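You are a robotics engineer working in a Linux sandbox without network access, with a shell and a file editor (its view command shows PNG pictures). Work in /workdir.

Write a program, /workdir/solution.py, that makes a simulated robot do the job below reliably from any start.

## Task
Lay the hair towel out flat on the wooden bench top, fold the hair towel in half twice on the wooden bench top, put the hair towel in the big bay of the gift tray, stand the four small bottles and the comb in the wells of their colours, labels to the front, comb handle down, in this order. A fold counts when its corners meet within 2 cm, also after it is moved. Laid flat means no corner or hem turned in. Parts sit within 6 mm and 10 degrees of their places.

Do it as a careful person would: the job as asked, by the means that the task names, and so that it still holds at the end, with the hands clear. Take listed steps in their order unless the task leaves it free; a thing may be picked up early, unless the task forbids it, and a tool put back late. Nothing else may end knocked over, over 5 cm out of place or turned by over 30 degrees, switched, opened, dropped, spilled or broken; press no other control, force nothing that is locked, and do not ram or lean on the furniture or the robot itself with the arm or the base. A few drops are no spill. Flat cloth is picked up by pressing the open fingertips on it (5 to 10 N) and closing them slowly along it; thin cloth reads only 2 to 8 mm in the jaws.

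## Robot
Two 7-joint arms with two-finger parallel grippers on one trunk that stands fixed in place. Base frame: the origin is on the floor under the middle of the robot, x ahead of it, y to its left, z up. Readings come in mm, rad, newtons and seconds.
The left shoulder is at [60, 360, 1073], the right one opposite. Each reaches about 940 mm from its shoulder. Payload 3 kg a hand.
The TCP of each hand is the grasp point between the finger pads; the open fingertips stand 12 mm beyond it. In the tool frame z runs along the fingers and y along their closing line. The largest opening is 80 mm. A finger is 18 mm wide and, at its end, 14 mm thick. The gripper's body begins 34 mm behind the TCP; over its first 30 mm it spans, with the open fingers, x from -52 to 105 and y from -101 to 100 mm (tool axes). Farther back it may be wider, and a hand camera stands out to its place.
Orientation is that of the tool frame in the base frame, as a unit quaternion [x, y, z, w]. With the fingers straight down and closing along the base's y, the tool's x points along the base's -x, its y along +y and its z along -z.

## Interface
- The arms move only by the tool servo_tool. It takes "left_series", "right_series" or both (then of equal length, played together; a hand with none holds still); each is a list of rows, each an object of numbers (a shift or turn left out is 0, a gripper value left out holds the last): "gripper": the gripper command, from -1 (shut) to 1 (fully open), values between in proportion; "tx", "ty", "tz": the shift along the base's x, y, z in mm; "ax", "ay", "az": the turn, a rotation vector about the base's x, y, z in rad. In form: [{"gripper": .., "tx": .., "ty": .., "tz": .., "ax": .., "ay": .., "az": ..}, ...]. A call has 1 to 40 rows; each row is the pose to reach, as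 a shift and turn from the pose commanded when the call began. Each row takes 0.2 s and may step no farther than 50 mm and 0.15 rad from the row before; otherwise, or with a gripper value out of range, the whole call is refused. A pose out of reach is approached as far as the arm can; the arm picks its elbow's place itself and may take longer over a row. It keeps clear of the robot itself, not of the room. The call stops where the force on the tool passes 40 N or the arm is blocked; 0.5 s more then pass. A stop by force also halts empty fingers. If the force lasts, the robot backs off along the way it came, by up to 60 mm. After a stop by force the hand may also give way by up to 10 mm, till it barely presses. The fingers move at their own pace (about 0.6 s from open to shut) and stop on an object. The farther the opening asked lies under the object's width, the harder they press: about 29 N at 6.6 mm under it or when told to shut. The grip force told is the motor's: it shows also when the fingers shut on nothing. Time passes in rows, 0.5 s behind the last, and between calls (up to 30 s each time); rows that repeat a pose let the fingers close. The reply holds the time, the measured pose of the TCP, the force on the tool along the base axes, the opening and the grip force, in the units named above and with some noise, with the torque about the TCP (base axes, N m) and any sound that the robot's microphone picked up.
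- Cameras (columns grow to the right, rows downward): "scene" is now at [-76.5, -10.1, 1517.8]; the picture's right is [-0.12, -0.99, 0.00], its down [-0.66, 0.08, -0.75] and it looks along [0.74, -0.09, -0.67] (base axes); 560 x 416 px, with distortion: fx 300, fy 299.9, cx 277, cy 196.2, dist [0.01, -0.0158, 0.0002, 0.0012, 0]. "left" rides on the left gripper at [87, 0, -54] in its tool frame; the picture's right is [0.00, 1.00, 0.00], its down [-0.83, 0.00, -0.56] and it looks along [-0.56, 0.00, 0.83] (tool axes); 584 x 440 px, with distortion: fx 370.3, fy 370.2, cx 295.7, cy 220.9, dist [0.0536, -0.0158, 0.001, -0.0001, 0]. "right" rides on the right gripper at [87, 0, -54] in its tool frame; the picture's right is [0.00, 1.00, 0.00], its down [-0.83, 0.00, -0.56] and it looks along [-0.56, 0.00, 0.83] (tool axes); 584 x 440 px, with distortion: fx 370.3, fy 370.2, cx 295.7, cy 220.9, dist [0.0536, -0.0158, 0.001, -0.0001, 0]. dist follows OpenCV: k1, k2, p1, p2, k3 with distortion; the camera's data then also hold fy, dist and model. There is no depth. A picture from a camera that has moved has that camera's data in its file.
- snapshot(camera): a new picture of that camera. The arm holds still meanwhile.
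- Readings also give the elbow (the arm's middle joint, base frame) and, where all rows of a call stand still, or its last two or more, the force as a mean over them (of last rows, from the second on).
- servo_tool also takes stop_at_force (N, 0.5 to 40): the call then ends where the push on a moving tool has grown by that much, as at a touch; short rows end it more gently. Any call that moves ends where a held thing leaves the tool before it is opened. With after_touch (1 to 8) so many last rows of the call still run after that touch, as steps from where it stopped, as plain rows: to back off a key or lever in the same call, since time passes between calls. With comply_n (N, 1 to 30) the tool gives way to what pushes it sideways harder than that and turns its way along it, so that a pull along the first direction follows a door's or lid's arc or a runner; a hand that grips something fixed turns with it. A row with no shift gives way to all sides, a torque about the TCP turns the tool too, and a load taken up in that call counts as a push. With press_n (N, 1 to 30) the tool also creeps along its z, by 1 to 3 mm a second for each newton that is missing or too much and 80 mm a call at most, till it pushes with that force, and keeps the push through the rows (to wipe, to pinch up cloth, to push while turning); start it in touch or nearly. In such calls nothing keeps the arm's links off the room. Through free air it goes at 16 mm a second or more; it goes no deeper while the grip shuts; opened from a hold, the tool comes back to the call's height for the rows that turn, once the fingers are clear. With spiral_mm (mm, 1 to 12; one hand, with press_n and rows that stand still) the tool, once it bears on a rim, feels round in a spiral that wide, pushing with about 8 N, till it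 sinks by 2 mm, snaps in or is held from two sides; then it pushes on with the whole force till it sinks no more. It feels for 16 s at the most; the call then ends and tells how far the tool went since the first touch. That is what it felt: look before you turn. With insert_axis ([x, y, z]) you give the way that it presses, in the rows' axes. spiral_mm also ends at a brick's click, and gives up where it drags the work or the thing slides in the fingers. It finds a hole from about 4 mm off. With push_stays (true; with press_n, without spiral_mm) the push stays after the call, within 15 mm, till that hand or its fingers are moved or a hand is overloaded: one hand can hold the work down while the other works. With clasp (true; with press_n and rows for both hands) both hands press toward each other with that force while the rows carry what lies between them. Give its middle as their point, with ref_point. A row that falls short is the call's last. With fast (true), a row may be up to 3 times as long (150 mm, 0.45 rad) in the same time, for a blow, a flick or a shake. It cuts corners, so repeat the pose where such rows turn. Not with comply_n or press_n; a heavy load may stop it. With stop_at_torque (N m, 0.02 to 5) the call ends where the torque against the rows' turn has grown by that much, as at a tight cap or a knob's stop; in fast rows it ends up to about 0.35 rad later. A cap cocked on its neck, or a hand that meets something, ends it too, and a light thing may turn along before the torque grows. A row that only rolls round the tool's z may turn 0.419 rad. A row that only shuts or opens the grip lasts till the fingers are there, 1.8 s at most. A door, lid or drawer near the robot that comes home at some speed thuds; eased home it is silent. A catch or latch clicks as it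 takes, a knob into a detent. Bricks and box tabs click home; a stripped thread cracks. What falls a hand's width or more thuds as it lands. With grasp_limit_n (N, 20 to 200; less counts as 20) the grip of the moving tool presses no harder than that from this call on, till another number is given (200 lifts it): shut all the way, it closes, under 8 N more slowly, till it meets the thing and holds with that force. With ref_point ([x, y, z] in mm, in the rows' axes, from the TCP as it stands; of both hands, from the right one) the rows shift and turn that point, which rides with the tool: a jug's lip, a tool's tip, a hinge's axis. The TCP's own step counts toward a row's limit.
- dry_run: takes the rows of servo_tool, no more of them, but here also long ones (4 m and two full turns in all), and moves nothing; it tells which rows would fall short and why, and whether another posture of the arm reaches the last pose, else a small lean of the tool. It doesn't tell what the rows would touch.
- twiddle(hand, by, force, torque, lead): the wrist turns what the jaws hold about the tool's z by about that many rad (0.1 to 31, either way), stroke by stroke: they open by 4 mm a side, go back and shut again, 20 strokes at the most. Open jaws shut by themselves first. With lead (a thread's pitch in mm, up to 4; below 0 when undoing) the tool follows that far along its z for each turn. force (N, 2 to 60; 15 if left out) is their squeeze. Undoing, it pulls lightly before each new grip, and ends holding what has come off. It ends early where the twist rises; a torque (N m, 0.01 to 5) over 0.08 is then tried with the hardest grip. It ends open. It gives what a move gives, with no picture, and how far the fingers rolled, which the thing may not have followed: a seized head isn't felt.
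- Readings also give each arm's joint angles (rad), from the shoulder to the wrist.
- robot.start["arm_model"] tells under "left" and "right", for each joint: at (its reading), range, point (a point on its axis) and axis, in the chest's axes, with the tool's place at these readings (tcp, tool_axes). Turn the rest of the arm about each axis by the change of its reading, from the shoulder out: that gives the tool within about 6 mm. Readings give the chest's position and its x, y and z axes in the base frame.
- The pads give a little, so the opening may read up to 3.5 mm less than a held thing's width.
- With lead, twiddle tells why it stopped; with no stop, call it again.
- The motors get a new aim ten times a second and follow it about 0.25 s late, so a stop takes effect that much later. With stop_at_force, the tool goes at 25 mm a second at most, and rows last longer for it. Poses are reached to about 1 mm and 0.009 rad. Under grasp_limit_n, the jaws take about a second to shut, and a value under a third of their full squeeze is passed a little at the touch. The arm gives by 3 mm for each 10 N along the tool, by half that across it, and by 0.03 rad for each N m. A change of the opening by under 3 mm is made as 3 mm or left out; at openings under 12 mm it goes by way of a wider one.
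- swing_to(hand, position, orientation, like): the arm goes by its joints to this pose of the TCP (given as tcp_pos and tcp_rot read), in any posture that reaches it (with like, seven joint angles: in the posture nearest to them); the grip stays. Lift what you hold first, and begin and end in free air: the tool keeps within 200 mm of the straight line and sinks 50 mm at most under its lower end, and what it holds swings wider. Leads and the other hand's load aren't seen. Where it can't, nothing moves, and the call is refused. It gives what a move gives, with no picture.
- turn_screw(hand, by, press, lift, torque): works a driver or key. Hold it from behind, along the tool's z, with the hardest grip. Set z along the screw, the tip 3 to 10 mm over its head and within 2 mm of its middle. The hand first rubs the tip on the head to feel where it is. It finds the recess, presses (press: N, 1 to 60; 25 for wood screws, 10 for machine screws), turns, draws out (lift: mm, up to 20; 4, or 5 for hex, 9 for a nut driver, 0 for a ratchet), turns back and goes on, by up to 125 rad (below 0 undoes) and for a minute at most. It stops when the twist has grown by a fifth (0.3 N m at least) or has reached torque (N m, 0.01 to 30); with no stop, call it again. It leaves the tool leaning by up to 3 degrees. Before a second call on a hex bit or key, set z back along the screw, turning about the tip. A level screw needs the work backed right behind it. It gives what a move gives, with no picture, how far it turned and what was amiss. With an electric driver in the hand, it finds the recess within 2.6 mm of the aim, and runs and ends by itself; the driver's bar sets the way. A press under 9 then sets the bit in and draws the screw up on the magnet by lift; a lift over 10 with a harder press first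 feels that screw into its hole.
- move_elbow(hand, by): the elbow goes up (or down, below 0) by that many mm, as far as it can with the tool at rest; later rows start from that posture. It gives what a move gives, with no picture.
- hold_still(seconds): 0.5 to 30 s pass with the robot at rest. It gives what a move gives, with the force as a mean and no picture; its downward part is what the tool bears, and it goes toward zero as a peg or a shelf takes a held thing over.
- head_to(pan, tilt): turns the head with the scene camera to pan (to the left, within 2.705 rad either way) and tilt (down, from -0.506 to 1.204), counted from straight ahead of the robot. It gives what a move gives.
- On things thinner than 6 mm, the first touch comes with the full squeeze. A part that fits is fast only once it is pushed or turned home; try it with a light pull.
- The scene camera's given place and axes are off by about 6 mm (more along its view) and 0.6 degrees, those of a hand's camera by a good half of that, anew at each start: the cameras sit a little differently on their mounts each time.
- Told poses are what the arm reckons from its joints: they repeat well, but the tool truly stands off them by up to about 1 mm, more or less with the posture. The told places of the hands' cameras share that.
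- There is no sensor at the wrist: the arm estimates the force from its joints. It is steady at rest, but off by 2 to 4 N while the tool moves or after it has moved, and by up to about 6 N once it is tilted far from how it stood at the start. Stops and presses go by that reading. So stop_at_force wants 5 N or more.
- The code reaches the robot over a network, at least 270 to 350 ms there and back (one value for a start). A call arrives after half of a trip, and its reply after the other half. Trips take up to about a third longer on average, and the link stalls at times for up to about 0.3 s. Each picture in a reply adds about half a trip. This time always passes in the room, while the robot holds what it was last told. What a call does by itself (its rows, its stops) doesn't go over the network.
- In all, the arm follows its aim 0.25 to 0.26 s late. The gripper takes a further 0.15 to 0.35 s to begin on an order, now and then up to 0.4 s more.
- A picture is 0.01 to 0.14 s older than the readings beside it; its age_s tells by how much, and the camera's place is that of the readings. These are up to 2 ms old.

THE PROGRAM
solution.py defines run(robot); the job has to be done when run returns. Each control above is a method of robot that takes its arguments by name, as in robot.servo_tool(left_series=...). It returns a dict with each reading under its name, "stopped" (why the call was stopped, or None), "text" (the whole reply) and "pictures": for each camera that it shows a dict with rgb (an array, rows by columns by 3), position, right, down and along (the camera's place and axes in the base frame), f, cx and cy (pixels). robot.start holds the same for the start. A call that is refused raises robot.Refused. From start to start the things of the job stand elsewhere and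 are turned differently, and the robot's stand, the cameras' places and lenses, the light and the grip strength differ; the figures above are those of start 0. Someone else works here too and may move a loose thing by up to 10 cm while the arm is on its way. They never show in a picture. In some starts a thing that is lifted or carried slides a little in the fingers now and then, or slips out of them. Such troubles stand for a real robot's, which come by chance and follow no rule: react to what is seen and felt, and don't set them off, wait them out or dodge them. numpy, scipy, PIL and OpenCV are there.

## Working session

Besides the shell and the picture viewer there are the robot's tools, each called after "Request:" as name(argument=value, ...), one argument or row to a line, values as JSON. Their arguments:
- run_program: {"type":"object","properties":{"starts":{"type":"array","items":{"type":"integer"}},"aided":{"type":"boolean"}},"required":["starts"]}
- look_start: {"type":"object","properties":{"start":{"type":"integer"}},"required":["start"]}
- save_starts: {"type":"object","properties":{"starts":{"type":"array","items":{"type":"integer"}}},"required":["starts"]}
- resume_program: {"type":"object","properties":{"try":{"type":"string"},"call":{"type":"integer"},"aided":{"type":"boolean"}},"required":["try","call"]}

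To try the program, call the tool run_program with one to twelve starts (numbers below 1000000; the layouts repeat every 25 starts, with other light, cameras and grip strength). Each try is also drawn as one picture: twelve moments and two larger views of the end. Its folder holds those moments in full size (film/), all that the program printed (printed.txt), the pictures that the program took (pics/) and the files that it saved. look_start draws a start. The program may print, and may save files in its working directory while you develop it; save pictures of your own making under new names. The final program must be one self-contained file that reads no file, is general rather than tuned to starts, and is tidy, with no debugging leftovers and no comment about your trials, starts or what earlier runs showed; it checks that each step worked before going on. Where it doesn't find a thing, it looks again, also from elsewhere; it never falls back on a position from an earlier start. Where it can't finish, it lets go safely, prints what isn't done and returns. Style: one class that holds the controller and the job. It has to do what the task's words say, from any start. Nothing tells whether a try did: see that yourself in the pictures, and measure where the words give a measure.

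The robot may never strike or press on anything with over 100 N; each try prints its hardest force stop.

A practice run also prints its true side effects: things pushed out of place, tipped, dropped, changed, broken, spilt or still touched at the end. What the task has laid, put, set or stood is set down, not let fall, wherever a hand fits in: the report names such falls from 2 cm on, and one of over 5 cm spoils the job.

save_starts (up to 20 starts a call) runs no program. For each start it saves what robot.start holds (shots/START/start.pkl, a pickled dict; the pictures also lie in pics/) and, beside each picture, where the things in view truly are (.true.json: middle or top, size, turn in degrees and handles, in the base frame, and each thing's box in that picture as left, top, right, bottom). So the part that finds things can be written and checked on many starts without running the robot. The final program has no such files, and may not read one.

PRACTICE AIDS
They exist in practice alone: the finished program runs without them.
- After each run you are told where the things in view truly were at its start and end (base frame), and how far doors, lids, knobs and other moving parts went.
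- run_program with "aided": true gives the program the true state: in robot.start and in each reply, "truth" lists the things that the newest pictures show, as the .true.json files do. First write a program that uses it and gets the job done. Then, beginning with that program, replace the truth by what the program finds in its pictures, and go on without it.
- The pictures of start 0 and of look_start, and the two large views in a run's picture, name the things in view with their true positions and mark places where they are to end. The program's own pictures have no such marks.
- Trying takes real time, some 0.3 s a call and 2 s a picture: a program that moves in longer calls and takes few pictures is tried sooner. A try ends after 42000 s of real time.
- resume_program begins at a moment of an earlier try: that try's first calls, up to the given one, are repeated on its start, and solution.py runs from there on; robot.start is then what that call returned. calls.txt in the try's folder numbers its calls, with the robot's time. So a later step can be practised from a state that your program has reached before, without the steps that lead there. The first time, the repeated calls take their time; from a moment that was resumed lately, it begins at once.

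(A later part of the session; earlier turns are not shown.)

```bash
cd /workdir; cat src/b_see.py src/b_z_plan.py
```

```text
# ---------------------------------------------------------------- finding rigid things

def standing(at, yaw):
    return Pose(np.asarray(at, float), turn((0, 0, 1), yaw))


def placed(pose, points):
    return pose.at + points @ pose.axes.T


def nudged(pose, change):
    """A pose shifted along, and turned about, its own axes."""
    return Pose(placed(pose, change[:3]), pose.axes @ Rotation.from_rotvec(np.radians(change[3:6])).as_matrix())


def oval(depth, width, squareness):
    angles = np.linspace(0, 2 * np.pi, 72, endpoint=False)
    circle = np.stack([np.cos(angles), np.sin(angles)], 1)
    return np.sign(circle) * np.abs(circle) ** (2 / squareness) * (depth / 2, width / 2)


def dashes(ring, step):
    """Short strokes, as pairs of points, spread evenly round a closed line."""
    ring = np.vstack([ring, ring[:1]])
    run = np.r_[0, np.cumsum(np.linalg.norm(np.diff(ring, axis=0), axis=1))]
    at = np.arange(step / 2, run[-1] - 0.2, step)[:, None] + (0, 0.2)
    return np.stack([np.interp(at, run, ring[:, k]) for k in (0, 1)], -1)


def tray_edges():
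    """Strokes along the inner and the outer edge of the tray's rim and of each well's."""
    corners = np.array([(1, 1), (-1, 1), (-1, -1), (1, -1)])
    edges = [at_height(dashes(corners * (TRAY[:2] / 2 - wall), 6.), TRAY[2]) for wall in (0, 4)]
    for well in (item.well for item in ITEMS):
        edges += [at_height(dashes(oval(well.depth + wall, well.width + wall, well.squareness), 4.) + (WELL_X, well.y),
                            WELL_RIM) for wall in (0, 4.6)]
    return np.vstack(edges)


def item_edges(item, eye):
    """Strokes along those edges of an item that show from an eye, all in the item's frame."""
    edges = []
    for band in item.bands:
        ring = dashes(oval(band.depth, band.width, item.squareness) + (0, band.offset), 1.)
        facing = cross(ring[:, 1] - ring[:, 0], ring[:, 0] - eye[:2]) > 0
        heights = np.arange(band.low + 2, band.high - 1, 3.)[:, None, None] + vec(0, 0.2)[:, None]
        edges += [at_height(ring[i, 0], 0.) + heights * (0, 0, 1) for i in np.flatnonzero(facing != np.roll(facing, 1))]
        edges.append(at_height(ring[facing][1::3], band.low))
        if band.high > item.bands[-1].high - 3:
            edges.append(at_height(ring[facing | (eye[2] > band.high)][1::3], band.high))
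    edges = np.vstack(edges)
    return edges[(edges[:, 0, 2] > item.shown[0]) & (edges[:, 0, 2] < item.shown[1])]


def sunk(item):
    """An item as it shows in a well or a holder."""
    return item._replace(shown=(26, 999))


def in_view(picture, pixels):
    """Which pixels lie inside a hand camera's picture and clear of its open fingers."""
    height, width = picture['rgb'].shape[:2]
    inside = ((pixels > 3) & (pixels < (width - 4, height - 4))).all(-1)
    return inside & ~((pixels[..., 1] > 0.75 * height) & (np.abs(pixels[..., 0] - picture['cx']) > 0.17 * width))


def edge_fit(views, pixels_of, doubt, reach):
    """Finds the small change that brings strokes onto the edges in pictures.

    Views are pairs of a picture and its strokes, pixels_of(change, picture, strokes) tells where these
    appear, doubt is the likely size of each part of the change, and edges are sought within reach pixels.
    Returns the change and the share of the strokes that came to lie on an edge.
    """
    offsets = np.arange(-reach, reach + 0.1, 0.5)
    change, slopes, strengths = np.zeros(len(doubt)), [], []
    for picture, strokes in views:
        pixels = pixels_of(change, picture, strokes)
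        normals = (pixels[:, 1] - pixels[:, 0])[:, ::-1] * (1, -1)
        normals /= np.linalg.norm(normals, axis=1)[:, None] + 1e-9
        shown = in_view(picture, pixels[:, 0])
        slopes.append(np.stack([((pixels_of(step, picture, strokes) - pixels)[:, 0] * normals).sum(1) * 20
                                for step in np.diag(doubt) / 20], 1)[shown])
        at = (pixels[:, :1] + offsets[:, None] * normals[:, None]).astype(np.float32)
        across = cv2.remap(cv2.GaussianBlur(picture['rgb'].astype(np.float32), (0, 0), 0.6), at, None,
                           cv2.INTER_CUBIC, borderMode=cv2.BORDER_REPLICATE)[shown]
        strengths.append((np.gradient(across, 0.5, axis=1) ** 2).sum(2) / (across.mean((1, 2))[:, None] + 20) ** 2)
    slopes, strengths = np.vstack(slopes), np.vstack(strengths)
    if not len(slopes):
        return change, 0.
    for spread in np.r_[np.geomspace(reach / 2, 1, 12), np.ones(10)]:
        weights = strengths * np.exp(-((offsets - (slopes @ change)[:, None]) / spread) ** 2 / 2) + 1e-9
        trust = weights.sum(1) / (weights.sum(1) + 0.02 * spread)
        nearest = weights @ offsets / weights.sum(1)
        change = np.linalg.solve(slopes.T @ (slopes * trust[:, None]) + np.eye(len(doubt)), slopes.T @ (trust * nearest))
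    return change * doubt, float(np.mean(trust * (np.abs(nearest - slopes @ change) < 0.7)))


def fit_item(item, pose, pictures, doubt, reaches=(7., 3.)):
    """An item's pose made exact, and how well the pictures bear it out."""
    for reach in reaches:
        views = [(picture, item_edges(item, (picture['position'] - pose.at) @ pose.axes)) for picture in pictures]
        change, support = edge_fit(views, lambda c, picture, strokes: project(picture, placed(nudged(pose, c), strokes)),
                                   np.asarray(doubt, float), reach)
        pose = nudged(pose, change)
    return pose, support


def fit_tray(tray, pictures, mount_doubt=np.zeros(6), reaches=(10., 5., 3.)):
    """The tray's pose made exact, what was wrong with the camera's mount, and how well that is borne out."""
    error = np.zeros(6)
    for reach in reaches:
        change, support = edge_fit(
            [(picture, tray_edges()) for picture in pictures],
            lambda c, picture, strokes: project(remounted(picture, error + c[6:]), placed(nudged(tray, c), strokes)),
            np.r_[8, 8, 0, 0, 0, 2, mount_doubt], reach)
        tray, error = nudged(tray, change), error + change[6:]
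    return tray, error, support


def likeness(picture, colour, points):
    """How much a picture has a colour of the palette where points appear, from 0 to 1."""
    if colour not in picture:
        red, blue, bright = colours(picture)
        wood = (np.abs(red - WOOD[0]) < 0.05) & (np.abs(blue - WOOD[1]) < 0.06)
        bright = bright - np.median(bright[wood] if wood.mean() > 0.05 else bright)
        for name, ranges in PALETTE.items():
            excess = [np.maximum(low - value, value - high) / slack
                      for value, (low, high), slack in zip((red, blue, bright), ranges, (0.08, 0.08, 0.25))]
            picture[name] = np.clip(1 - np.max(excess, 0), 0, 1)
    return sample(picture, picture[colour], points)


def agreement(item, pose, pictures):
    """The share of an item's surface in view that has the colour it should have in this pose."""
    right = shown = 0.
    for band in item.bands:
        ring = dashes(oval(band.depth, band.width, item.squareness) + (0, band.offset), 4.)
        heights = np.arange(band.low + 3, band.high - 2, 4.)[:, None, None]
        points = at_height(ring[:, 0], 0.) + heights * (0, 0, 1)
        normals = at_height((ring[:, 1] - ring[:, 0])[:, ::-1] * (5, -5), 0.) @ pose.axes.T
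        on_label = (points[..., 0] > 0) & (np.abs(points[..., 1]) < 13) & (np.abs(points[..., 2] - 53) < 26)
        bare = (points[..., 2] > item.shown[0]) & (points[..., 2] < item.shown[1])
        points = placed(pose, points)
        for picture in pictures:
            sight = picture['position'] - points
            facing = (sight * normals).sum(-1) / np.linalg.norm(sight, axis=-1)
            weights = np.maximum(facing - 0.15, 0) * bare * in_view(picture, project(picture, points))
            like = np.where(on_label, likeness(picture, item.label or band.colour, points), likeness(picture, band.colour, points))
            right, shown = right + (weights * like).sum(), shown + weights.sum()
    return right / (shown + 3)


def print_angle(item, pose, pictures):
    """How far round a round bottle's axis the middle of its print lies from the pose's x, and how surely."""
    angles = np.arange(0., 360., 3.)
    normals = at_height(direction(angles).T, 0.)
    label = item.bands[1]
    points = placed(pose, normals * label.width / 2 + np.arange(label.low + 2, label.high - 1.5, 0.5)[:, None, None] * (0, 0, 1))
    votes = np.zeros(len(angles))
    for picture in pictures:
        sight = picture['position'] - points[0]
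        facing = (sight * (normals @ pose.axes.T)).sum(-1) / np.linalg.norm(sight, axis=-1)
        bright = sample(picture, colours(picture, 0.5)[2], points)
        paper = np.percentile(bright, 80, axis=0)
        ink = maximum_filter1d(paper - np.percentile(bright[6:-6], 8, axis=0), 3, mode='wrap')
        weights = (np.clip(3 * facing - 0.6, 0, 1) * in_view(picture, project(picture, points)).all(0)
                   * (np.mean(likeness(picture, 'white', points), 0) > 0.25))
        if weights.any():
            votes += weights * np.clip(2 * ink / max(0.55 * np.percentile(ink[weights > 0], 85), 0.15) - 2, -1, 1)
    middles = np.arange(-90., 90.)
    printed = np.clip((PRINT_SPAN / 2 - np.abs(wrap(angles - middles[:, None], 0., 180.))) / 5, -1, 1)
    fits = printed @ votes
    best = int(np.argmax(fits))
    return middles[best] - 3, fits[best] - fits[np.abs(wrap(middles - middles[best], 0., 180.)) > 15].max()


def glimpses(item, pictures, feet, along, count):
    """Of many places of an item's foot, each with a direction of its axis, a few where its colours show."""
    scores = np.zeros(len(feet))
    for picture in pictures:
        outward = picture['position'] - feet
        outward -= along * (outward * along).sum(1)[:, None]
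        outward /= np.linalg.norm(outward, axis=1)[:, None]
        score = 1.
        for band in item.bands:
            heights = np.linspace(band.low + 4, band.high - 4, int((band.high - band.low) / 18) + 2)
            points = feet + band.depth / 2 * outward + heights[:, None, None] * along
            like = likeness(picture, band.colour, points)
            if item.label and band.low == 0:
                like[2:-1] = np.maximum(like[2:-1], likeness(picture, item.label, points[2:-1]))
            score = score * (0.1 + like.mean(0) ** 2)
        scores += score ** (1 / len(item.bands))
    found = []
    for _ in range(count):
        best = int(np.argmax(scores))
        found.append((feet[best], along[best]))
        scores[(np.linalg.norm(feet - feet[best], axis=1) < 14) & (along @ along[best] > 0.8)] = 0
    return found


def best_fit(item, poses, pictures, doubt):
    """Fits an item from several first guesses; returns the most convincing pose and its merit."""
    fits = [fit_item(item, pose, pictures, doubt) for pose in poses]
    fits = [(pose, agreement(item, pose, pictures) * support) for pose, support in fits]
    return max(fits, key=lambda fit: fit[1])


def search_item(item, pictures, low, high, levels=(10, 28)):
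    """The pose in which an item, standing or else lying, best explains pictures of a part of the bench."""
    def guesses(heights, directions, spins):
        grid = np.mgrid[low[0]:high[0]:5, low[1]:high[1]:5].reshape(2, -1).T
        feet = np.vstack([at_height(grid, BENCH + height) for height in heights for _ in directions])
        along = np.repeat(directions * len(heights), len(grid), 0)
        for foot, axis in glimpses(item, pictures, feet, along, 3):
            upright = Rotation.from_rotvec(np.cross((0, 0, 1), axis) * np.pi / 2).as_matrix()
            for spin in range(0, 360, spins) if item.squareness > 2 else [0]:
                yield Pose(foot, upright @ turn((0, 0, 1), heading(axis) + spin))

    if item is COMB:
        found = best_fit(sunk(item), guesses((BOARD,), [(0., 0., 1.)], 45), pictures, (4, 4, 0, 0, 0, 15))
    else:
        found = best_fit(item, guesses((BOARD / 2,), [(0., 0., 1.)], 45), pictures, (4, 4, 4, 0, 0, 15 * (item.squareness > 2)))
    if found[1] < SURE:
        level = [vec(*direction(angle), 0) for angle in range(0, 360, 12)]
        lying = best_fit(item, guesses(levels, level, 90), pictures, (5, 5, 5, 4, 4, 4 * (item.squareness > 2)))
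        found = max(found, lying, key=lambda fit: fit[1])
    return found


def search_tray(picture):
    """The tray's rough pose: the rectangle on the bench that is card along its walls, with none round it."""
    corners = np.array([(1, 1), (-1, 1), (-1, -1), (1, -1)])
    inner, outer = (dashes(corners * (TRAY[:2] / 2 + margin), 16.)[:, 0] for margin in (-6, 10))
    middles = at_height(np.mgrid[620:860:4, -560:120:4].reshape(2, -1).T, BENCH)[:, None]
    found = []
    for yaw in range(-24, 25, 3):
        axes = turn((0, 0, 1), yaw)
        walls = likeness(picture, 'card', middles + at_height(inner, TRAY[2] - 6) @ axes.T).mean(1)
        around = np.min([likeness(picture, 'card', middles + at_height(outer, z) @ axes.T) for z in (0., TRAY[2])], 0).mean(1)
        found.append((standing(middles[np.argmax(walls - around), 0], yaw), np.max(walls - around)))
    return max(found, key=lambda fit: fit[1])


# ---------------------------------------------------------------- planning the right hand's grips

def hull(item, pose):
    """Points all over an item."""
    return placed(pose, np.vstack([
        at_height(dashes(oval(band.depth, band.width, item.squareness) + (0, band.offset), 8.)[:, 0], height)
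        for band in item.bands for height in np.linspace(band.low, band.high, int((band.high - band.low) / 14) + 2)]))


def seats(item, tray):
    """The poses in which an item stands rightly in its well."""
    yaws = (90., -90.) if item is COMB else (180.,) if item.label else (180., 0.)
    return [nudged(tray, vec(WELL_X, item.well.y, BAY[2], 0, 0, yaw)) for yaw in yaws]


def clearance(at, axes, points, gap=None):
    """For each tool pose, the distance of the nearest point from the palm or, given their gap, the fingers too."""
    local = (points - at[:, None]) @ axes
    local[..., 1] = np.abs(local[..., 1])
    parts = [(local, box) for box in PALM]
    if gap is not None:
        parts += [(local - np.reshape(gap, (-1, 1, 1)) * (0, 0.5, 0), box) for box in FINGER]
    return np.sqrt(np.min([(np.maximum(np.maximum(low - p, p - high), 0) ** 2).sum(-1).min(1) for p, (low, high) in parts], 0))


def lowest(at, axes, boxes, spread=0.):
    """For each tool pose, the height of the lowest corner of boxes that are set `spread` farther out."""
    up = axes[:, 2, None]
    ends = np.minimum(boxes[:, 0] * up, boxes[:, 1] * up)
    return at[:, 2] + (ends[..., 0] + ends[..., 2] - np.abs(up[..., 1]) * (boxes[:, 1, 1] + np.reshape(spread, (-1, 1)))).min(1)


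def grips(item, pose):
    """The ways to hold an item that rests in a pose, in its own frame, with what speaks against each."""
    lying = bool(pose.axes[2, 2] < 0.7)
    found = []
    for hold in item.holds:
        bands = [band for band in item.bands if band.low < hold < band.high]
        thickest = max(bands, key=lambda band: band.depth)
        sides = [band.offset + side * band.width / 2 for band in bands for side in (-1, 1)]
        for side in range(0, 360, 15 if item.squareness == 2 else 90):
            edgewise = item.squareness > 2 and side % 180 != 0
            for pitch in np.r_[-52.5:53:7.5, (-90., 90.) * lying]:
                found.append((vec(0, (max(sides) + min(sides)) / 2 if edgewise else thickest.offset, hold),
                              turn((0, 0, 1), side - 90) @ turn((0, 1, 0), pitch) @ FINGERS_DOWN,
                              np.ptp(sides) if edgewise else thickest.depth,
                              3 * (hold != item.holds[0]) + edgewise * (30 if item is COMB else 5) + abs(pitch) / 6))
    at, axes, width, cost = map(np.array, zip(*found))
    if lying:
        buried = hull(item, pose)[:, 2].min() + 2 - lowest(placed(pose, at), pose.axes @ axes, FINGER, width / 2 + 7)
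        at = at + np.maximum(buried, 0)[:, None] * pose.axes[2]
        cost = np.where(np.abs(axes[:, :, 1] @ pose.axes[2]) < 0.15, cost + np.maximum(buried, 0), np.inf)
    usable = (clearance(at, axes, hull(item, standing((0, 0, 0), 0))) > 3) & np.isfinite(cost)
    return Grips(at[usable], axes[usable], width[usable], cost[usable])


def strain(ways, pose, floor):
    """How awkward each grip on an item in a pose is for the arm; infinite where it is not to be done."""
    at, axes = placed(pose, ways.at), pose.axes @ ways.axes
    yaw, tilt = yaw_and_tilt('right', axes)
    lean = np.linalg.norm(tilt, axis=1)
    outward = (pose.at - SHOULDER['right'])[:2]
    twist = np.abs(yaw - heading(outward) - 45) + lean / 3
    reach = np.maximum(stretch('right', at, axes), stretch('right', at + (0, 0, 35), axes))
    cramped = np.maximum(tilt @ unit(outward) - 25, 0) * (norm(outward) < 620)
    cost = np.maximum(twist - 120, 0) / 4 + np.maximum(reach - 0.96, 0) * 400 + cramped / 2 + lean / 12
    fine = (lean < 53) & (twist < 152) & (yaw > -115) & (reach < 0.992) & (lowest(at, axes, PALM) > floor)
    return np.where(fine, cost, np.inf)


def crowding(ways, pose, points):
    """How much points are in the way of each grip on an item in a pose."""
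    points = points[np.linalg.norm(points - pose.at, axis=1) < 300]
    if not len(points):
        return np.zeros(len(ways.at))
    room = clearance(placed(pose, ways.at), pose.axes @ ways.axes, points, ways.width + 14)
    return np.where(room > 2, np.maximum(12 - room, 0) ** 2 / 4, np.inf)


def stopovers(item, pose, tray, points):
    """Poses on the free bench left of the tray in which an item may be put down to be gripped anew."""
    spot = max((placed(tray, vec(x, 200, 0)) for x in (-40, -110, 30)),
               key=lambda at: min(90., np.linalg.norm(points - at, axis=1).min()))
    upright = [] if item is COMB else [standing(spot, yaw) for yaw in range(60, 241, 30)]
    if pose.axes[2, 2] > 0.7:
        return upright
    height = pose.at[2] - hull(item, pose)[:, 2].min()
    return upright + [Pose(spot + (0, 80, height), turn((0, 0, 1), -90 - heading(pose.axes[:, 2])) @ pose.axes)]


def plan_transfers(loose, settled, tray):
    """The moves to choose from for the item that had best go next, best first.

    loose and settled give the poses of the items that are yet to go to their wells and that are there.
    Where no grip serves both places, the item makes a stop on the way.
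    """
    if not loose:
        return []
    now = {item: hull(item, pose) for item, pose in {**loose, **settled}.items()}
    then = {item: hull(item, seats(item, tray)[0]) for item in loose}
    fixed = np.vstack([placed(tray, tray_edges()[::2, 0])] + [now[item] for item in settled])

    def pricing(item, ways, poses, floor, others):
        """A function that tells the cost of each grip in each pose, given which other items are near."""
        alone = np.array([strain(ways, pose, floor) + crowding(ways, pose, fixed) for pose in poses])
        beside = {other: np.array([crowding(ways, pose, points) for pose in poses])
                  for other, points in others.items() if other is not item}
        return lambda near: alone + sum(cost for other, cost in beside.items() if other in near)

    def choices(item):
        ways, anew = grips(item, loose[item]), grips(item, seats(item, tray)[0])
        stops = stopovers(item, loose[item], tray, np.vstack(list(now.values())))
        picking = pricing(item, ways, [loose[item]], now[item][:, 2].min() + 8, {other: now[other] for other in loose})
        placing, replacing = (pricing(item, each, seats(item, tray), BENCH + 48, then) for each in (ways, anew))
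        stopping = [(strain(ways, stop, BENCH + 10) + STOP_COST, strain(anew, stop, BENCH + 10) if stop.axes[2, 2] > 0.7 else 99.)
                    for stop in stops]

        @lru_cache(None)
        def costs(done):
            onward = anew.cost + replacing(done).min(0)
            return (ways.cost + picking(set(loose) - done)
                    + np.vstack([placing(done)] + [down + (up + onward).min() for down, up in stopping]))
        return ways, seats(item, tray) + stops, costs

    options = {item: choices(item) for item in loose}

    def total(order):
        return (sum(min(options[item][2](frozenset(order[:k])).min(initial=np.inf), 2000. - k) for k, item in enumerate(order))
                + 1000 * (COMB in order[:-1]))

    order = min(permutations(loose), key=total)
    item = next((item for item in order if np.isfinite(options[item][2](frozenset())).any()), order[0])
    ways, goals, costs = options[item]
    table = costs(frozenset())
    ranked = zip(*np.unravel_index(np.argsort(table, axis=None)[:30], table.shape))
    return [Transfer(table[k, i], item, Pose(ways.at[i], ways.axes[i]), ways.width[i], goals[k])
            for k, i in ranked if np.isfinite(table[k, i])]
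```

```bash
cd /workdir; cat src/c_ctrl.py src/g_items.py
```

```text
class Setback(Exception):
    """A step did not go as planned; the caller looks again and starts it anew."""


class GiftPacker:
    """Drives the two arms and does the job."""

    def __init__(self, robot):
        self.robot = robot
        self.state = dict(robot.start)
        self.mount = {hand: np.zeros(6) for hand in HANDS}
        self.cast = {}
        self.cloth = {}         # hand -> direction of the cloth that it holds, counted from its yaw
        self.tray = None

    # ------------------------------------------------------------ controller

    def call(self, control, **arguments):
        try:
            reply = getattr(self.robot, control)(**arguments)
        except self.robot.Refused as refusal:
            raise Setback(f'{control} was refused: {refusal}')
        self.state.update(reply)
        return reply

    def tcp(self, hand):
        return np.array(self.state[f'{hand}_tcp_pos'], float)

    def axes(self, hand):
        return Rotation.from_quat(self.state[f'{hand}_tcp_rot']).as_matrix()

    def yaw(self, hand):
        return yaw_and_tilt(hand, self.axes(hand))[0]

    def tilt(self, hand):
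        return yaw_and_tilt(hand, self.axes(hand))[1]

    def gap(self, hand):
        return self.state[f'{hand}_width']

    def move(self, ways, step=45., swing=8., rest=0, **options):
        """Takes each hand of `ways` through its aims, together, by `step` mm and `swing` degrees a row.

        An aim without yaw or gap keeps it; one without tilt leans only as far as the reach needs.
        Returns why the motion was cut short, or None.
        """
        ways = {hand: [way] if isinstance(way, Aim) else way for hand, way in ways.items()}
        last = {hand: np.r_[self.tcp(hand), self.yaw(hand), self.tilt(hand)] for hand in ways}
        rows = []
        for aims in zip(*ways.values()):
            goals, count = {}, 1
            for hand, aim in zip(ways, aims):
                yaw = last[hand][3] if aim.yaw is None else aim.yaw
                tilt = least_tilt(hand, aim.at, yaw) if aim.tilt is None else aim.tilt
                if tilt is None:
                    raise Setback(f'the {hand} hand cannot reach {np.round(aim.at)}')
                goals[hand] = np.r_[aim.at, yaw, tilt]
                change = goals[hand] - last[hand]
                turning = np.hypot(change[3], norm(change[4:])) * (1 + norm(tilt) / 200)
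                count = max(count, int(np.ceil(max(norm(change[:3]) / step, turning / swing))))
            for k in range(1, count + 1):
                rows.append({hand: (last[hand] + (goals[hand] - last[hand]) * k / count, aim.gap)
                             for hand, aim in zip(ways, aims)})
            last = goals
        return self.play(rows + rows[-1:] * rest, **options)

    def play(self, rows, **options):
        """Sends rows of absolute poses, in as many calls as they need."""
        base = {hand: (self.tcp(hand), self.axes(hand)) for hand in rows[0]}
        while rows:
            series = {hand: [] for hand in base}
            for row in rows[:40]:
                poses = {hand: (pose[:3], tool_axes(pose[3], pose[4:])) for hand, (pose, _) in row.items()}
                turns = {hand: Rotation.from_matrix(poses[hand][1] @ base[hand][1].T).as_rotvec() for hand in row}
                if max(map(norm, turns.values())) > 2.8:
                    break
                for hand, (_, gap) in row.items():
                    values = np.r_[poses[hand][0] - base[hand][0], turns[hand]]
                    entry = dict(zip(('tx', 'ty', 'tz', 'ax', 'ay', 'az'), values.tolist()))
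                    series[hand].append(entry if gap is None else {**entry, 'gripper': gap / 40. - 1})
                reached, rows = poses, rows[1:]
            base = reached
            stopped = self.call('servo_tool', **{f'{hand}_series': s for hand, s in series.items()}, **options)['stopped']
            if stopped:
                return stopped
        short = [hand for hand in base if norm(self.tcp(hand) - base[hand][0]) > 15]
        return f'the {short[0]} hand fell short of {np.round(base[short[0]][0])}' if short else None

    def go(self, ways, **options):
        """Like move, where nothing should get in the way."""
        stopped = self.move(ways, **options)
        if stopped:
            raise Setback(stopped)

    def shifted(self, hand, shift, gap=None):
        return Aim(self.tcp(hand) + shift, None, None if shift[2] > 20 else self.tilt(hand), gap)

    def picture(self, camera):
        picture = self.call('snapshot', camera=camera)['pictures'][camera]
        picture = {key: np.asarray(value) for key, value in picture.items()}
        picture['cast'] = self.cast.get(camera, (0., 0.))
        return remounted(picture, self.mount[camera]) if camera in HANDS else picture

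    @staticmethod
    def viewpoint(target, distance, yaw, dip=0.):
        """The aim from which the hand camera looks at a target; a dip of 34 looks straight down."""
        tilt = -dip * direction(yaw)
        axes = tool_axes(yaw, tilt)
        return Aim(target - axes @ (CAMERA_ALONG * distance + CAMERA_AT), yaw, tilt, 80.)

    @staticmethod
    def parking(hand):
        return Aim(vec(400., SIDE[hand] * 520., 1120.), 0., UPRIGHT, 80.)

    def park(self, *hands):
        hands = [hand for hand in hands if norm(self.tcp(hand) - self.parking(hand).at) > 10]
        if hands:
            self.go({hand: [Aim(vec(*self.tcp(hand)[:2], max(self.tcp(hand)[2], 1000.)), gap=80.), self.parking(hand)]
                     for hand in hands})

    def calibrate(self, hand):
        """Finds how the hand camera sits and tints, with its fingers and the bare wood in view."""
        for x, y, z in ((600., 130., 960.), (650., 180., 930.), (560., 100., 930.)):
            y = self.lane + (y if hand == 'right' else 560. - y)
            self.go({hand: Aim(vec(x, y, z), 0., UPRIGHT, 80.)}, rest=1)
            picture = self.picture(hand)
            error = mount_error(picture, self.tcp(hand), self.axes(hand), self.gap(hand))
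            if error is not None:
                self.mount[hand] = error
                self.cast[hand] = colour_cast(picture, self.lane + 35, self.lane + 560)
                return
        print(f'The {hand} camera could not be checked against its fingers; using it as told.')

    def look_at(self, target, distance, yaw, dip):
        """A picture of a target by the right hand, which leans as far as its reach needs."""
        aims = [self.viewpoint(target, distance, yaw, less) for less in np.arange(dip, -21., -5.)]
        self.go({'right': next((aim for aim in aims if in_reach('right', aim.at, tool_axes(yaw, aim.tilt))), aims[-1])}, rest=2)
        return self.picture('right')

    # ------------------------------------------------------------ the tray

    def glance_at_tray(self):
        """Finds the tray roughly, with the head camera."""
        self.park(*HANDS)
        for pan in (-0.25, 0.1, -0.6):
            self.call('head_to', pan=pan, tilt=0.75)
            picture = self.picture('scene')
            tray, score = search_tray({**picture, 'cast': colour_cast(picture, -700., 500.)})
            if score > 0.45:
                self.tray = tray
                return
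        raise Setback('the tray is not to be seen')

    def measure_tray(self):
        """Finds the tray exactly, and with it how the right hand's camera sits."""
        for _ in range(3):
            pictures = [self.look_at(placed(self.tray, vec(25, 0, 20)), 430., 0., 10.)]
            rough, score = search_tray(pictures[0])
            if score > 0.45:
                pictures += [self.look_at(placed(rough, vec(x, 0, 22)), *view)
                             for x, view in ((55, (330., 90., 0.)), (95, (300., -50., 0.)), (120, (230., 0., 10.)))]
                tray, error, support = fit_tray(rough, pictures, vec(1, 1.2, 2, 0.4, 0.4, 0.3), (14., 7., 3.))
                if support > TRAY_SUPPORT:
                    self.tray, self.mount['right'] = tray, self.mount['right'] + error
                    return
            self.glance_at_tray()
        raise Setback('the tray cannot be made out')

    @property
    def lane(self):
        """y where the free part of the bench begins, left of the tray."""
        return max(placed(self.tray, TRAY / 2 * (end, 1, 0))[1] for end in (-1, 1))

    # ------------------------------------------------------------ finding the bottles and the comb

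    def in_well(self, pose):
        offset = (pose.at - self.tray.at) @ self.tray.axes
        return pose.axes[2, 2] > 0.7 and abs(offset[0] - WELL_X) < 12 and abs(offset[1]) < 100 and offset[2] < 18

    def as_shown(self, item, pose):
        return sunk(item) if self.in_well(pose) or (item is COMB and pose.axes[2, 2] > 0.7) else item

    def overlook(self, y):
        """Two pictures of the part of the bench that lies y to the left of the tray, and its bounds."""
        middle = vec(650., self.tray.at[1] + y, BENCH + 30)
        pictures = [self.look_at(middle, 480., 0., 15.), self.look_at(middle, 430., 70., 0.)]
        return pictures, (FRONT - 10, middle[1] - 230), (900, middle[1] + 165)

    def find_items(self, items, known):
        """The poses of the items that can be found; known ones are kept where they are borne out."""
        pictures, low, high = self.overlook(-270.)
        poses = {}
        for item in items:
            if item in known:
                pose, merit = best_fit(self.as_shown(item, known[item]), [known[item]], pictures, (1, 1, 0, 0, 0, 0))
                if merit > FOUND and norm(pose.at - known[item].at) < 4:
                    poses[item] = known[item]
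                    continue
                print('  not kept', item.name, _f(pose.at - known[item].at), _f(merit))
            pose, merit = search_item(item, pictures, low, high)
            print('  search', item.name, _f(pose.at), _f(pose.axes[:, 2]), _f(heading(pose.axes[:, 0])), _f(merit))
            pose = pose if merit > FOUND else self.hunt(item)
            if pose is not None:
                poses[item] = pose
        return poses

    def hunt(self, item):
        """Looks all over the bench and the tray for an item that is not where it was thought to be."""
        for y in (-270., 60., 390., -560.):
            pictures, low, high = self.overlook(y)
            fits = [search_item(item, pictures, low, high, (10, 28, 46))]
            fits.append(best_fit(sunk(item), seats(item, self.tray), pictures, (2, 2, 0, 2, 2, 0)))
            for pose, merit in sorted(fits, key=lambda fit: -fit[1]):
                print('  hunt', item.name, _f(pose.at), _f(pose.axes[:, 2]), _f(merit))
                if merit > FOUND / 2 and (pose := self.inspect(item, pose)):
                    return pose
        return None

    def inspect(self, item, pose):
        """An item's pose from two close views, a round bottle's x out of its print; None if it is not there."""
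        in_well, shown = self.in_well(pose), self.as_shown(item, pose)
        target = placed(pose, vec(0, 0, 50))
        target[2] = max(target[2], BENCH + 60)
        yaws = sorted((-20., 50.) if in_well else (-10., 75.), key=lambda yaw: abs(yaw - self.yaw('right')))
        pictures = [self.look_at(target, 260., yaw, -5.) for yaw in yaws]
        upright, flat = pose.axes[2, 2] > 0.7, item.squareness > 2
        spins = range(0, 360, 30 if upright else 90) if flat else [0]
        lean = 3. if shown is not item or not upright else 0.
        doubt = vec(4, 4, 4 * (item is not COMB or not upright), lean, lean, (10 if upright else 4) * flat)
        pose, merit = best_fit(shown, [nudged(pose, vec(0, 0, 0, 0, 0, spin)) for spin in spins], pictures, doubt)
        floor = min(BENCH + vec(*([BAY[2]] if in_well else [0, BOARD])), key=lambda z: abs(z - pose.at[2]))
        print('  free', _f(pose.at), _f(merit))
        if upright and abs(floor - pose.at[2]) < 4.5:
            pose, merit = best_fit(shown, [Pose(vec(*pose.at[:2], floor), pose.axes)], pictures, doubt * (1, 1, 0, 1, 1, 1))
        sure = 0.
        if not flat:
            angle, sure = print_angle(item, pose, pictures)
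            if not in_well or (sure > 5 and abs(angle) > 20):
                pose = nudged(pose, vec(0, 0, 0, 0, 0, angle))
        print('  inspect', item.name, _f(pose.at), _f(pose.axes[:, 2] * 57.3), _f(heading(pose.axes[:, 0])), _f(merit), _f(sure), _f(0 if flat else angle), self.tr(item))
        return pose if merit > FOUND else None

    # ------------------------------------------------------------ moving them

    @staticmethod
    def holding(pose, grip, rise=0., gap=None):
        """The right hand's aim for a grip on an item in a pose."""
        return Aim(placed(pose, grip.at) + (0, 0, rise), *yaw_and_tilt('right', pose.axes @ grip.axes), gap)

    def held_pose(self, grip):
        axes = self.axes('right') @ grip.axes.T
        return Pose(self.tcp('right') - axes @ grip.at, axes)

    def grip_on(self, pose):
        return Pose((self.tcp('right') - pose.at) @ pose.axes, pose.axes.T @ self.axes('right'))

    @staticmethod
    def way_down(aim, height):
        """Aims that lead from a height down to an aim: straight down where the reach allows, else from the front."""
        axes = tool_axes(aim.yaw, aim.tilt)
        inward = vec(*unit((SHOULDER['right'] - aim.at)[:2]), 0)
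        way = [aim]
        for z in np.linspace(aim.at[2], max(height, aim.at[2]), 5)[1:]:
            above = [vec(*aim.at[:2], z) + back * inward for back in range(0, 150, 5)]
            way.insert(0, aim._replace(at=next((at for at in above if stretch('right', at, axes) < 0.985), above[-1])))
        return way

    def rise(self, height):
        """Lifts the right hand to a height, as straight up as its reach allows."""
        here = Aim(self.tcp('right'), self.yaw('right'), self.tilt('right'))
        if height > here.at[2] + 5:
            self.go({'right': self.way_down(here, height)[-2::-1]}, step=30.)

    def pick_up(self, transfer, pose):
        """Grips an item as planned; returns the grip that the hand truly has on it."""
        item, grip, gap = transfer.item, transfer.grip, transfer.width + 14
        aim = self.holding(pose, grip)
        tips = lowest(aim.at[None], tool_axes(aim.yaw, aim.tilt)[None], FINGER, gap / 2)[0]
        self.go({'right': self.way_down(self.holding(pose, grip, hull(item, pose)[:, 2].max() + 10 - tips, gap), CLEAR + 50)}, rest=1)
        seen, merit = best_fit(self.as_shown(item, pose), [pose], [self.picture('right')], (0.5, 0.5, 0, 0, 0, 0))
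        print('  hover', item.name, _f(seen.at - pose.at), _f(merit), self.tr(item))
        if merit < FOUND:
            raise Setback(f'the {item.name} is not where it was')
        stopped = self.move({'right': aim}, step=20., rest=2, stop_at_force=10.)
        if norm(self.tcp('right') - aim.at) > 7:
            raise Setback(stopped or f'the hand does not get to the {item.name}')
        reached = self.grip_on(pose)
        self.call('servo_tool', right_series=[{'gripper': -1.}] * 2, grasp_limit_n=40. if item is COMB else 25.)
        print('  shut', _f(self.gap('right')), _f(transfer.width), _f(self.state['right_grip_force']), _f(reached.at - grip.at))
        if not -4.5 < self.gap('right') - transfer.width < 3:
            self.release(transfer.width)
            raise Setback(f'the fingers missed the {item.name}')
        # The pads bring the item to the middle between them, and square to them.
        closing = grip.axes[:, 1]
        twist = Rotation.from_matrix(reached.axes @ grip.axes.T).as_rotvec() @ closing
        return Pose(reached.at + closing * (closing @ (grip.at - reached.at)), turn(closing, np.degrees(twist)) @ grip.axes)

    def release(self, width):
        self.call('servo_tool', right_series=[{'gripper': (max(width, self.gap('right')) + 13) / 40. - 1}] * 3)

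    def check_grip(self, item, grip, picture):
        """The grip as a picture of the held item shows it, for it may have slid."""
        pose = self.held_pose(grip)
        shown = item._replace(shown=(-1, 45)) if item is COMB else item
        seen, merit = best_fit(shown, [pose], [picture], (1, 1, 0, 0.3, 0.3, 0))
        print('  held', item.name, _f(seen.at - pose.at), _f((seen.axes[:, 2] - pose.axes[:, 2]) * 57.3), _f(merit), _f(pose.at), self.tr(item))
        return self.grip_on(seen)

    def set_down(self, item, grip, goal):
        """Lowers the held item into a pose, from over the rim of a well, and lets it go there."""
        for _ in range(3):
            self.go({'right': self.holding(goal, grip, 36.)}, rest=2)
            picture = self.picture('right')
            grip = self.check_grip(item, grip, picture)
            if self.in_well(goal):
                tray, _, support = fit_tray(self.tray, [picture], reaches=(8., 4.))
                seat = min(seats(item, tray), key=lambda seat: norm(seat.axes - goal.axes))
                print('  tray', _f(seat.at - goal.at), _f(support), _f(seat.at))
                goal, self.tray = seat, tray
            self.go({'right': self.holding(goal, grip, 30.)}, rest=1)
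            stopped = self.move({'right': self.holding(goal, grip)}, step=2.5, stop_at_force=6.)
            print('  down', (stopped or '')[:20], _f(self.held_pose(grip).at - goal.at), _f(self.state['right_ft_force']))
            if self.held_pose(grip).at[2] < goal.at[2] + 8:
                return self.release(0.)
        raise Setback(f'the {item.name} does not go in')

    def transfer(self, transfer, pose, others):
        """Takes an item from where it is to the goal; if that fails, it is put back."""
        item = transfer.item
        grip = self.pick_up(transfer, pose)
        height = max([BENCH + 60] + [hull(*other)[:, 2].max() for other in others]) + 15 + grip.at[2]
        try:
            self.rise(height)
            self.go({'right': self.way_down(self.holding(transfer.goal, grip, 36.), height)}, step=35.)
            self.set_down(item, grip, transfer.goal)
        except Setback:
            if self.gap('right') > transfer.width - 4.5:
                self.rise(height)
                self.go({'right': self.way_down(self.holding(pose, grip, 36.), height)}, step=35.)
                self.set_down(item, grip, pose)
            raise

    def seated(self, item, pose):
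        return any(norm(placed(pose, vec(0, 0, 50)) - placed(seat, vec(0, 0, 50))) < 5.5
                   and np.degrees(Rotation.from_matrix(seat.axes.T @ pose.axes).magnitude()) < 8
                   for seat in seats(item, self.tray))

    def next_transfer(self, loose, settled):
        """The best move, for an item that has just been looked at closely."""
        inspected = set()
        while choice := plan_transfers(loose, settled, self.tray):
            item = choice[0].item
            if item in inspected:
                return choice[0]
            inspected.add(item)
            loose[item] = self.inspect(item, loose[item]) or self.hunt(item)
            if loose[item] is None:
                del loose[item]
            elif self.seated(item, loose[item]):
                settled[item] = loose.pop(item)
        return None

    def stand_items(self):
        """Stands every item in its well."""
        loose, settled = {}, {}
        for _ in range(10):
            if len(settled) == len(ITEMS):
                return
            try:
                loose = self.find_items([item for item in ITEMS if item not in settled], loose)
                transfer = self.next_transfer(loose, settled)
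                if transfer is None:
                    continue
                item = transfer.item
                print('PLAN', item.name, _f(transfer.cost), _f(transfer.width), _f(transfer.grip.at), _f(self.holding(loose[item], transfer.grip)), _f(self.holding(transfer.goal, transfer.grip)))
                self.transfer(transfer, loose[item], [other for other in {**loose, **settled}.items() if other[0] is not item])
                self.rise(CLEAR + 50)
                loose[item] = self.inspect(item, transfer.goal) or transfer.goal
                if loose[item] is not transfer.goal and self.seated(item, loose[item]):
                    settled[item] = loose.pop(item)
            except Setback as setback:
                print(f'Standing the things in their wells: {setback}.')
                self.rise(CLEAR + 50)
```

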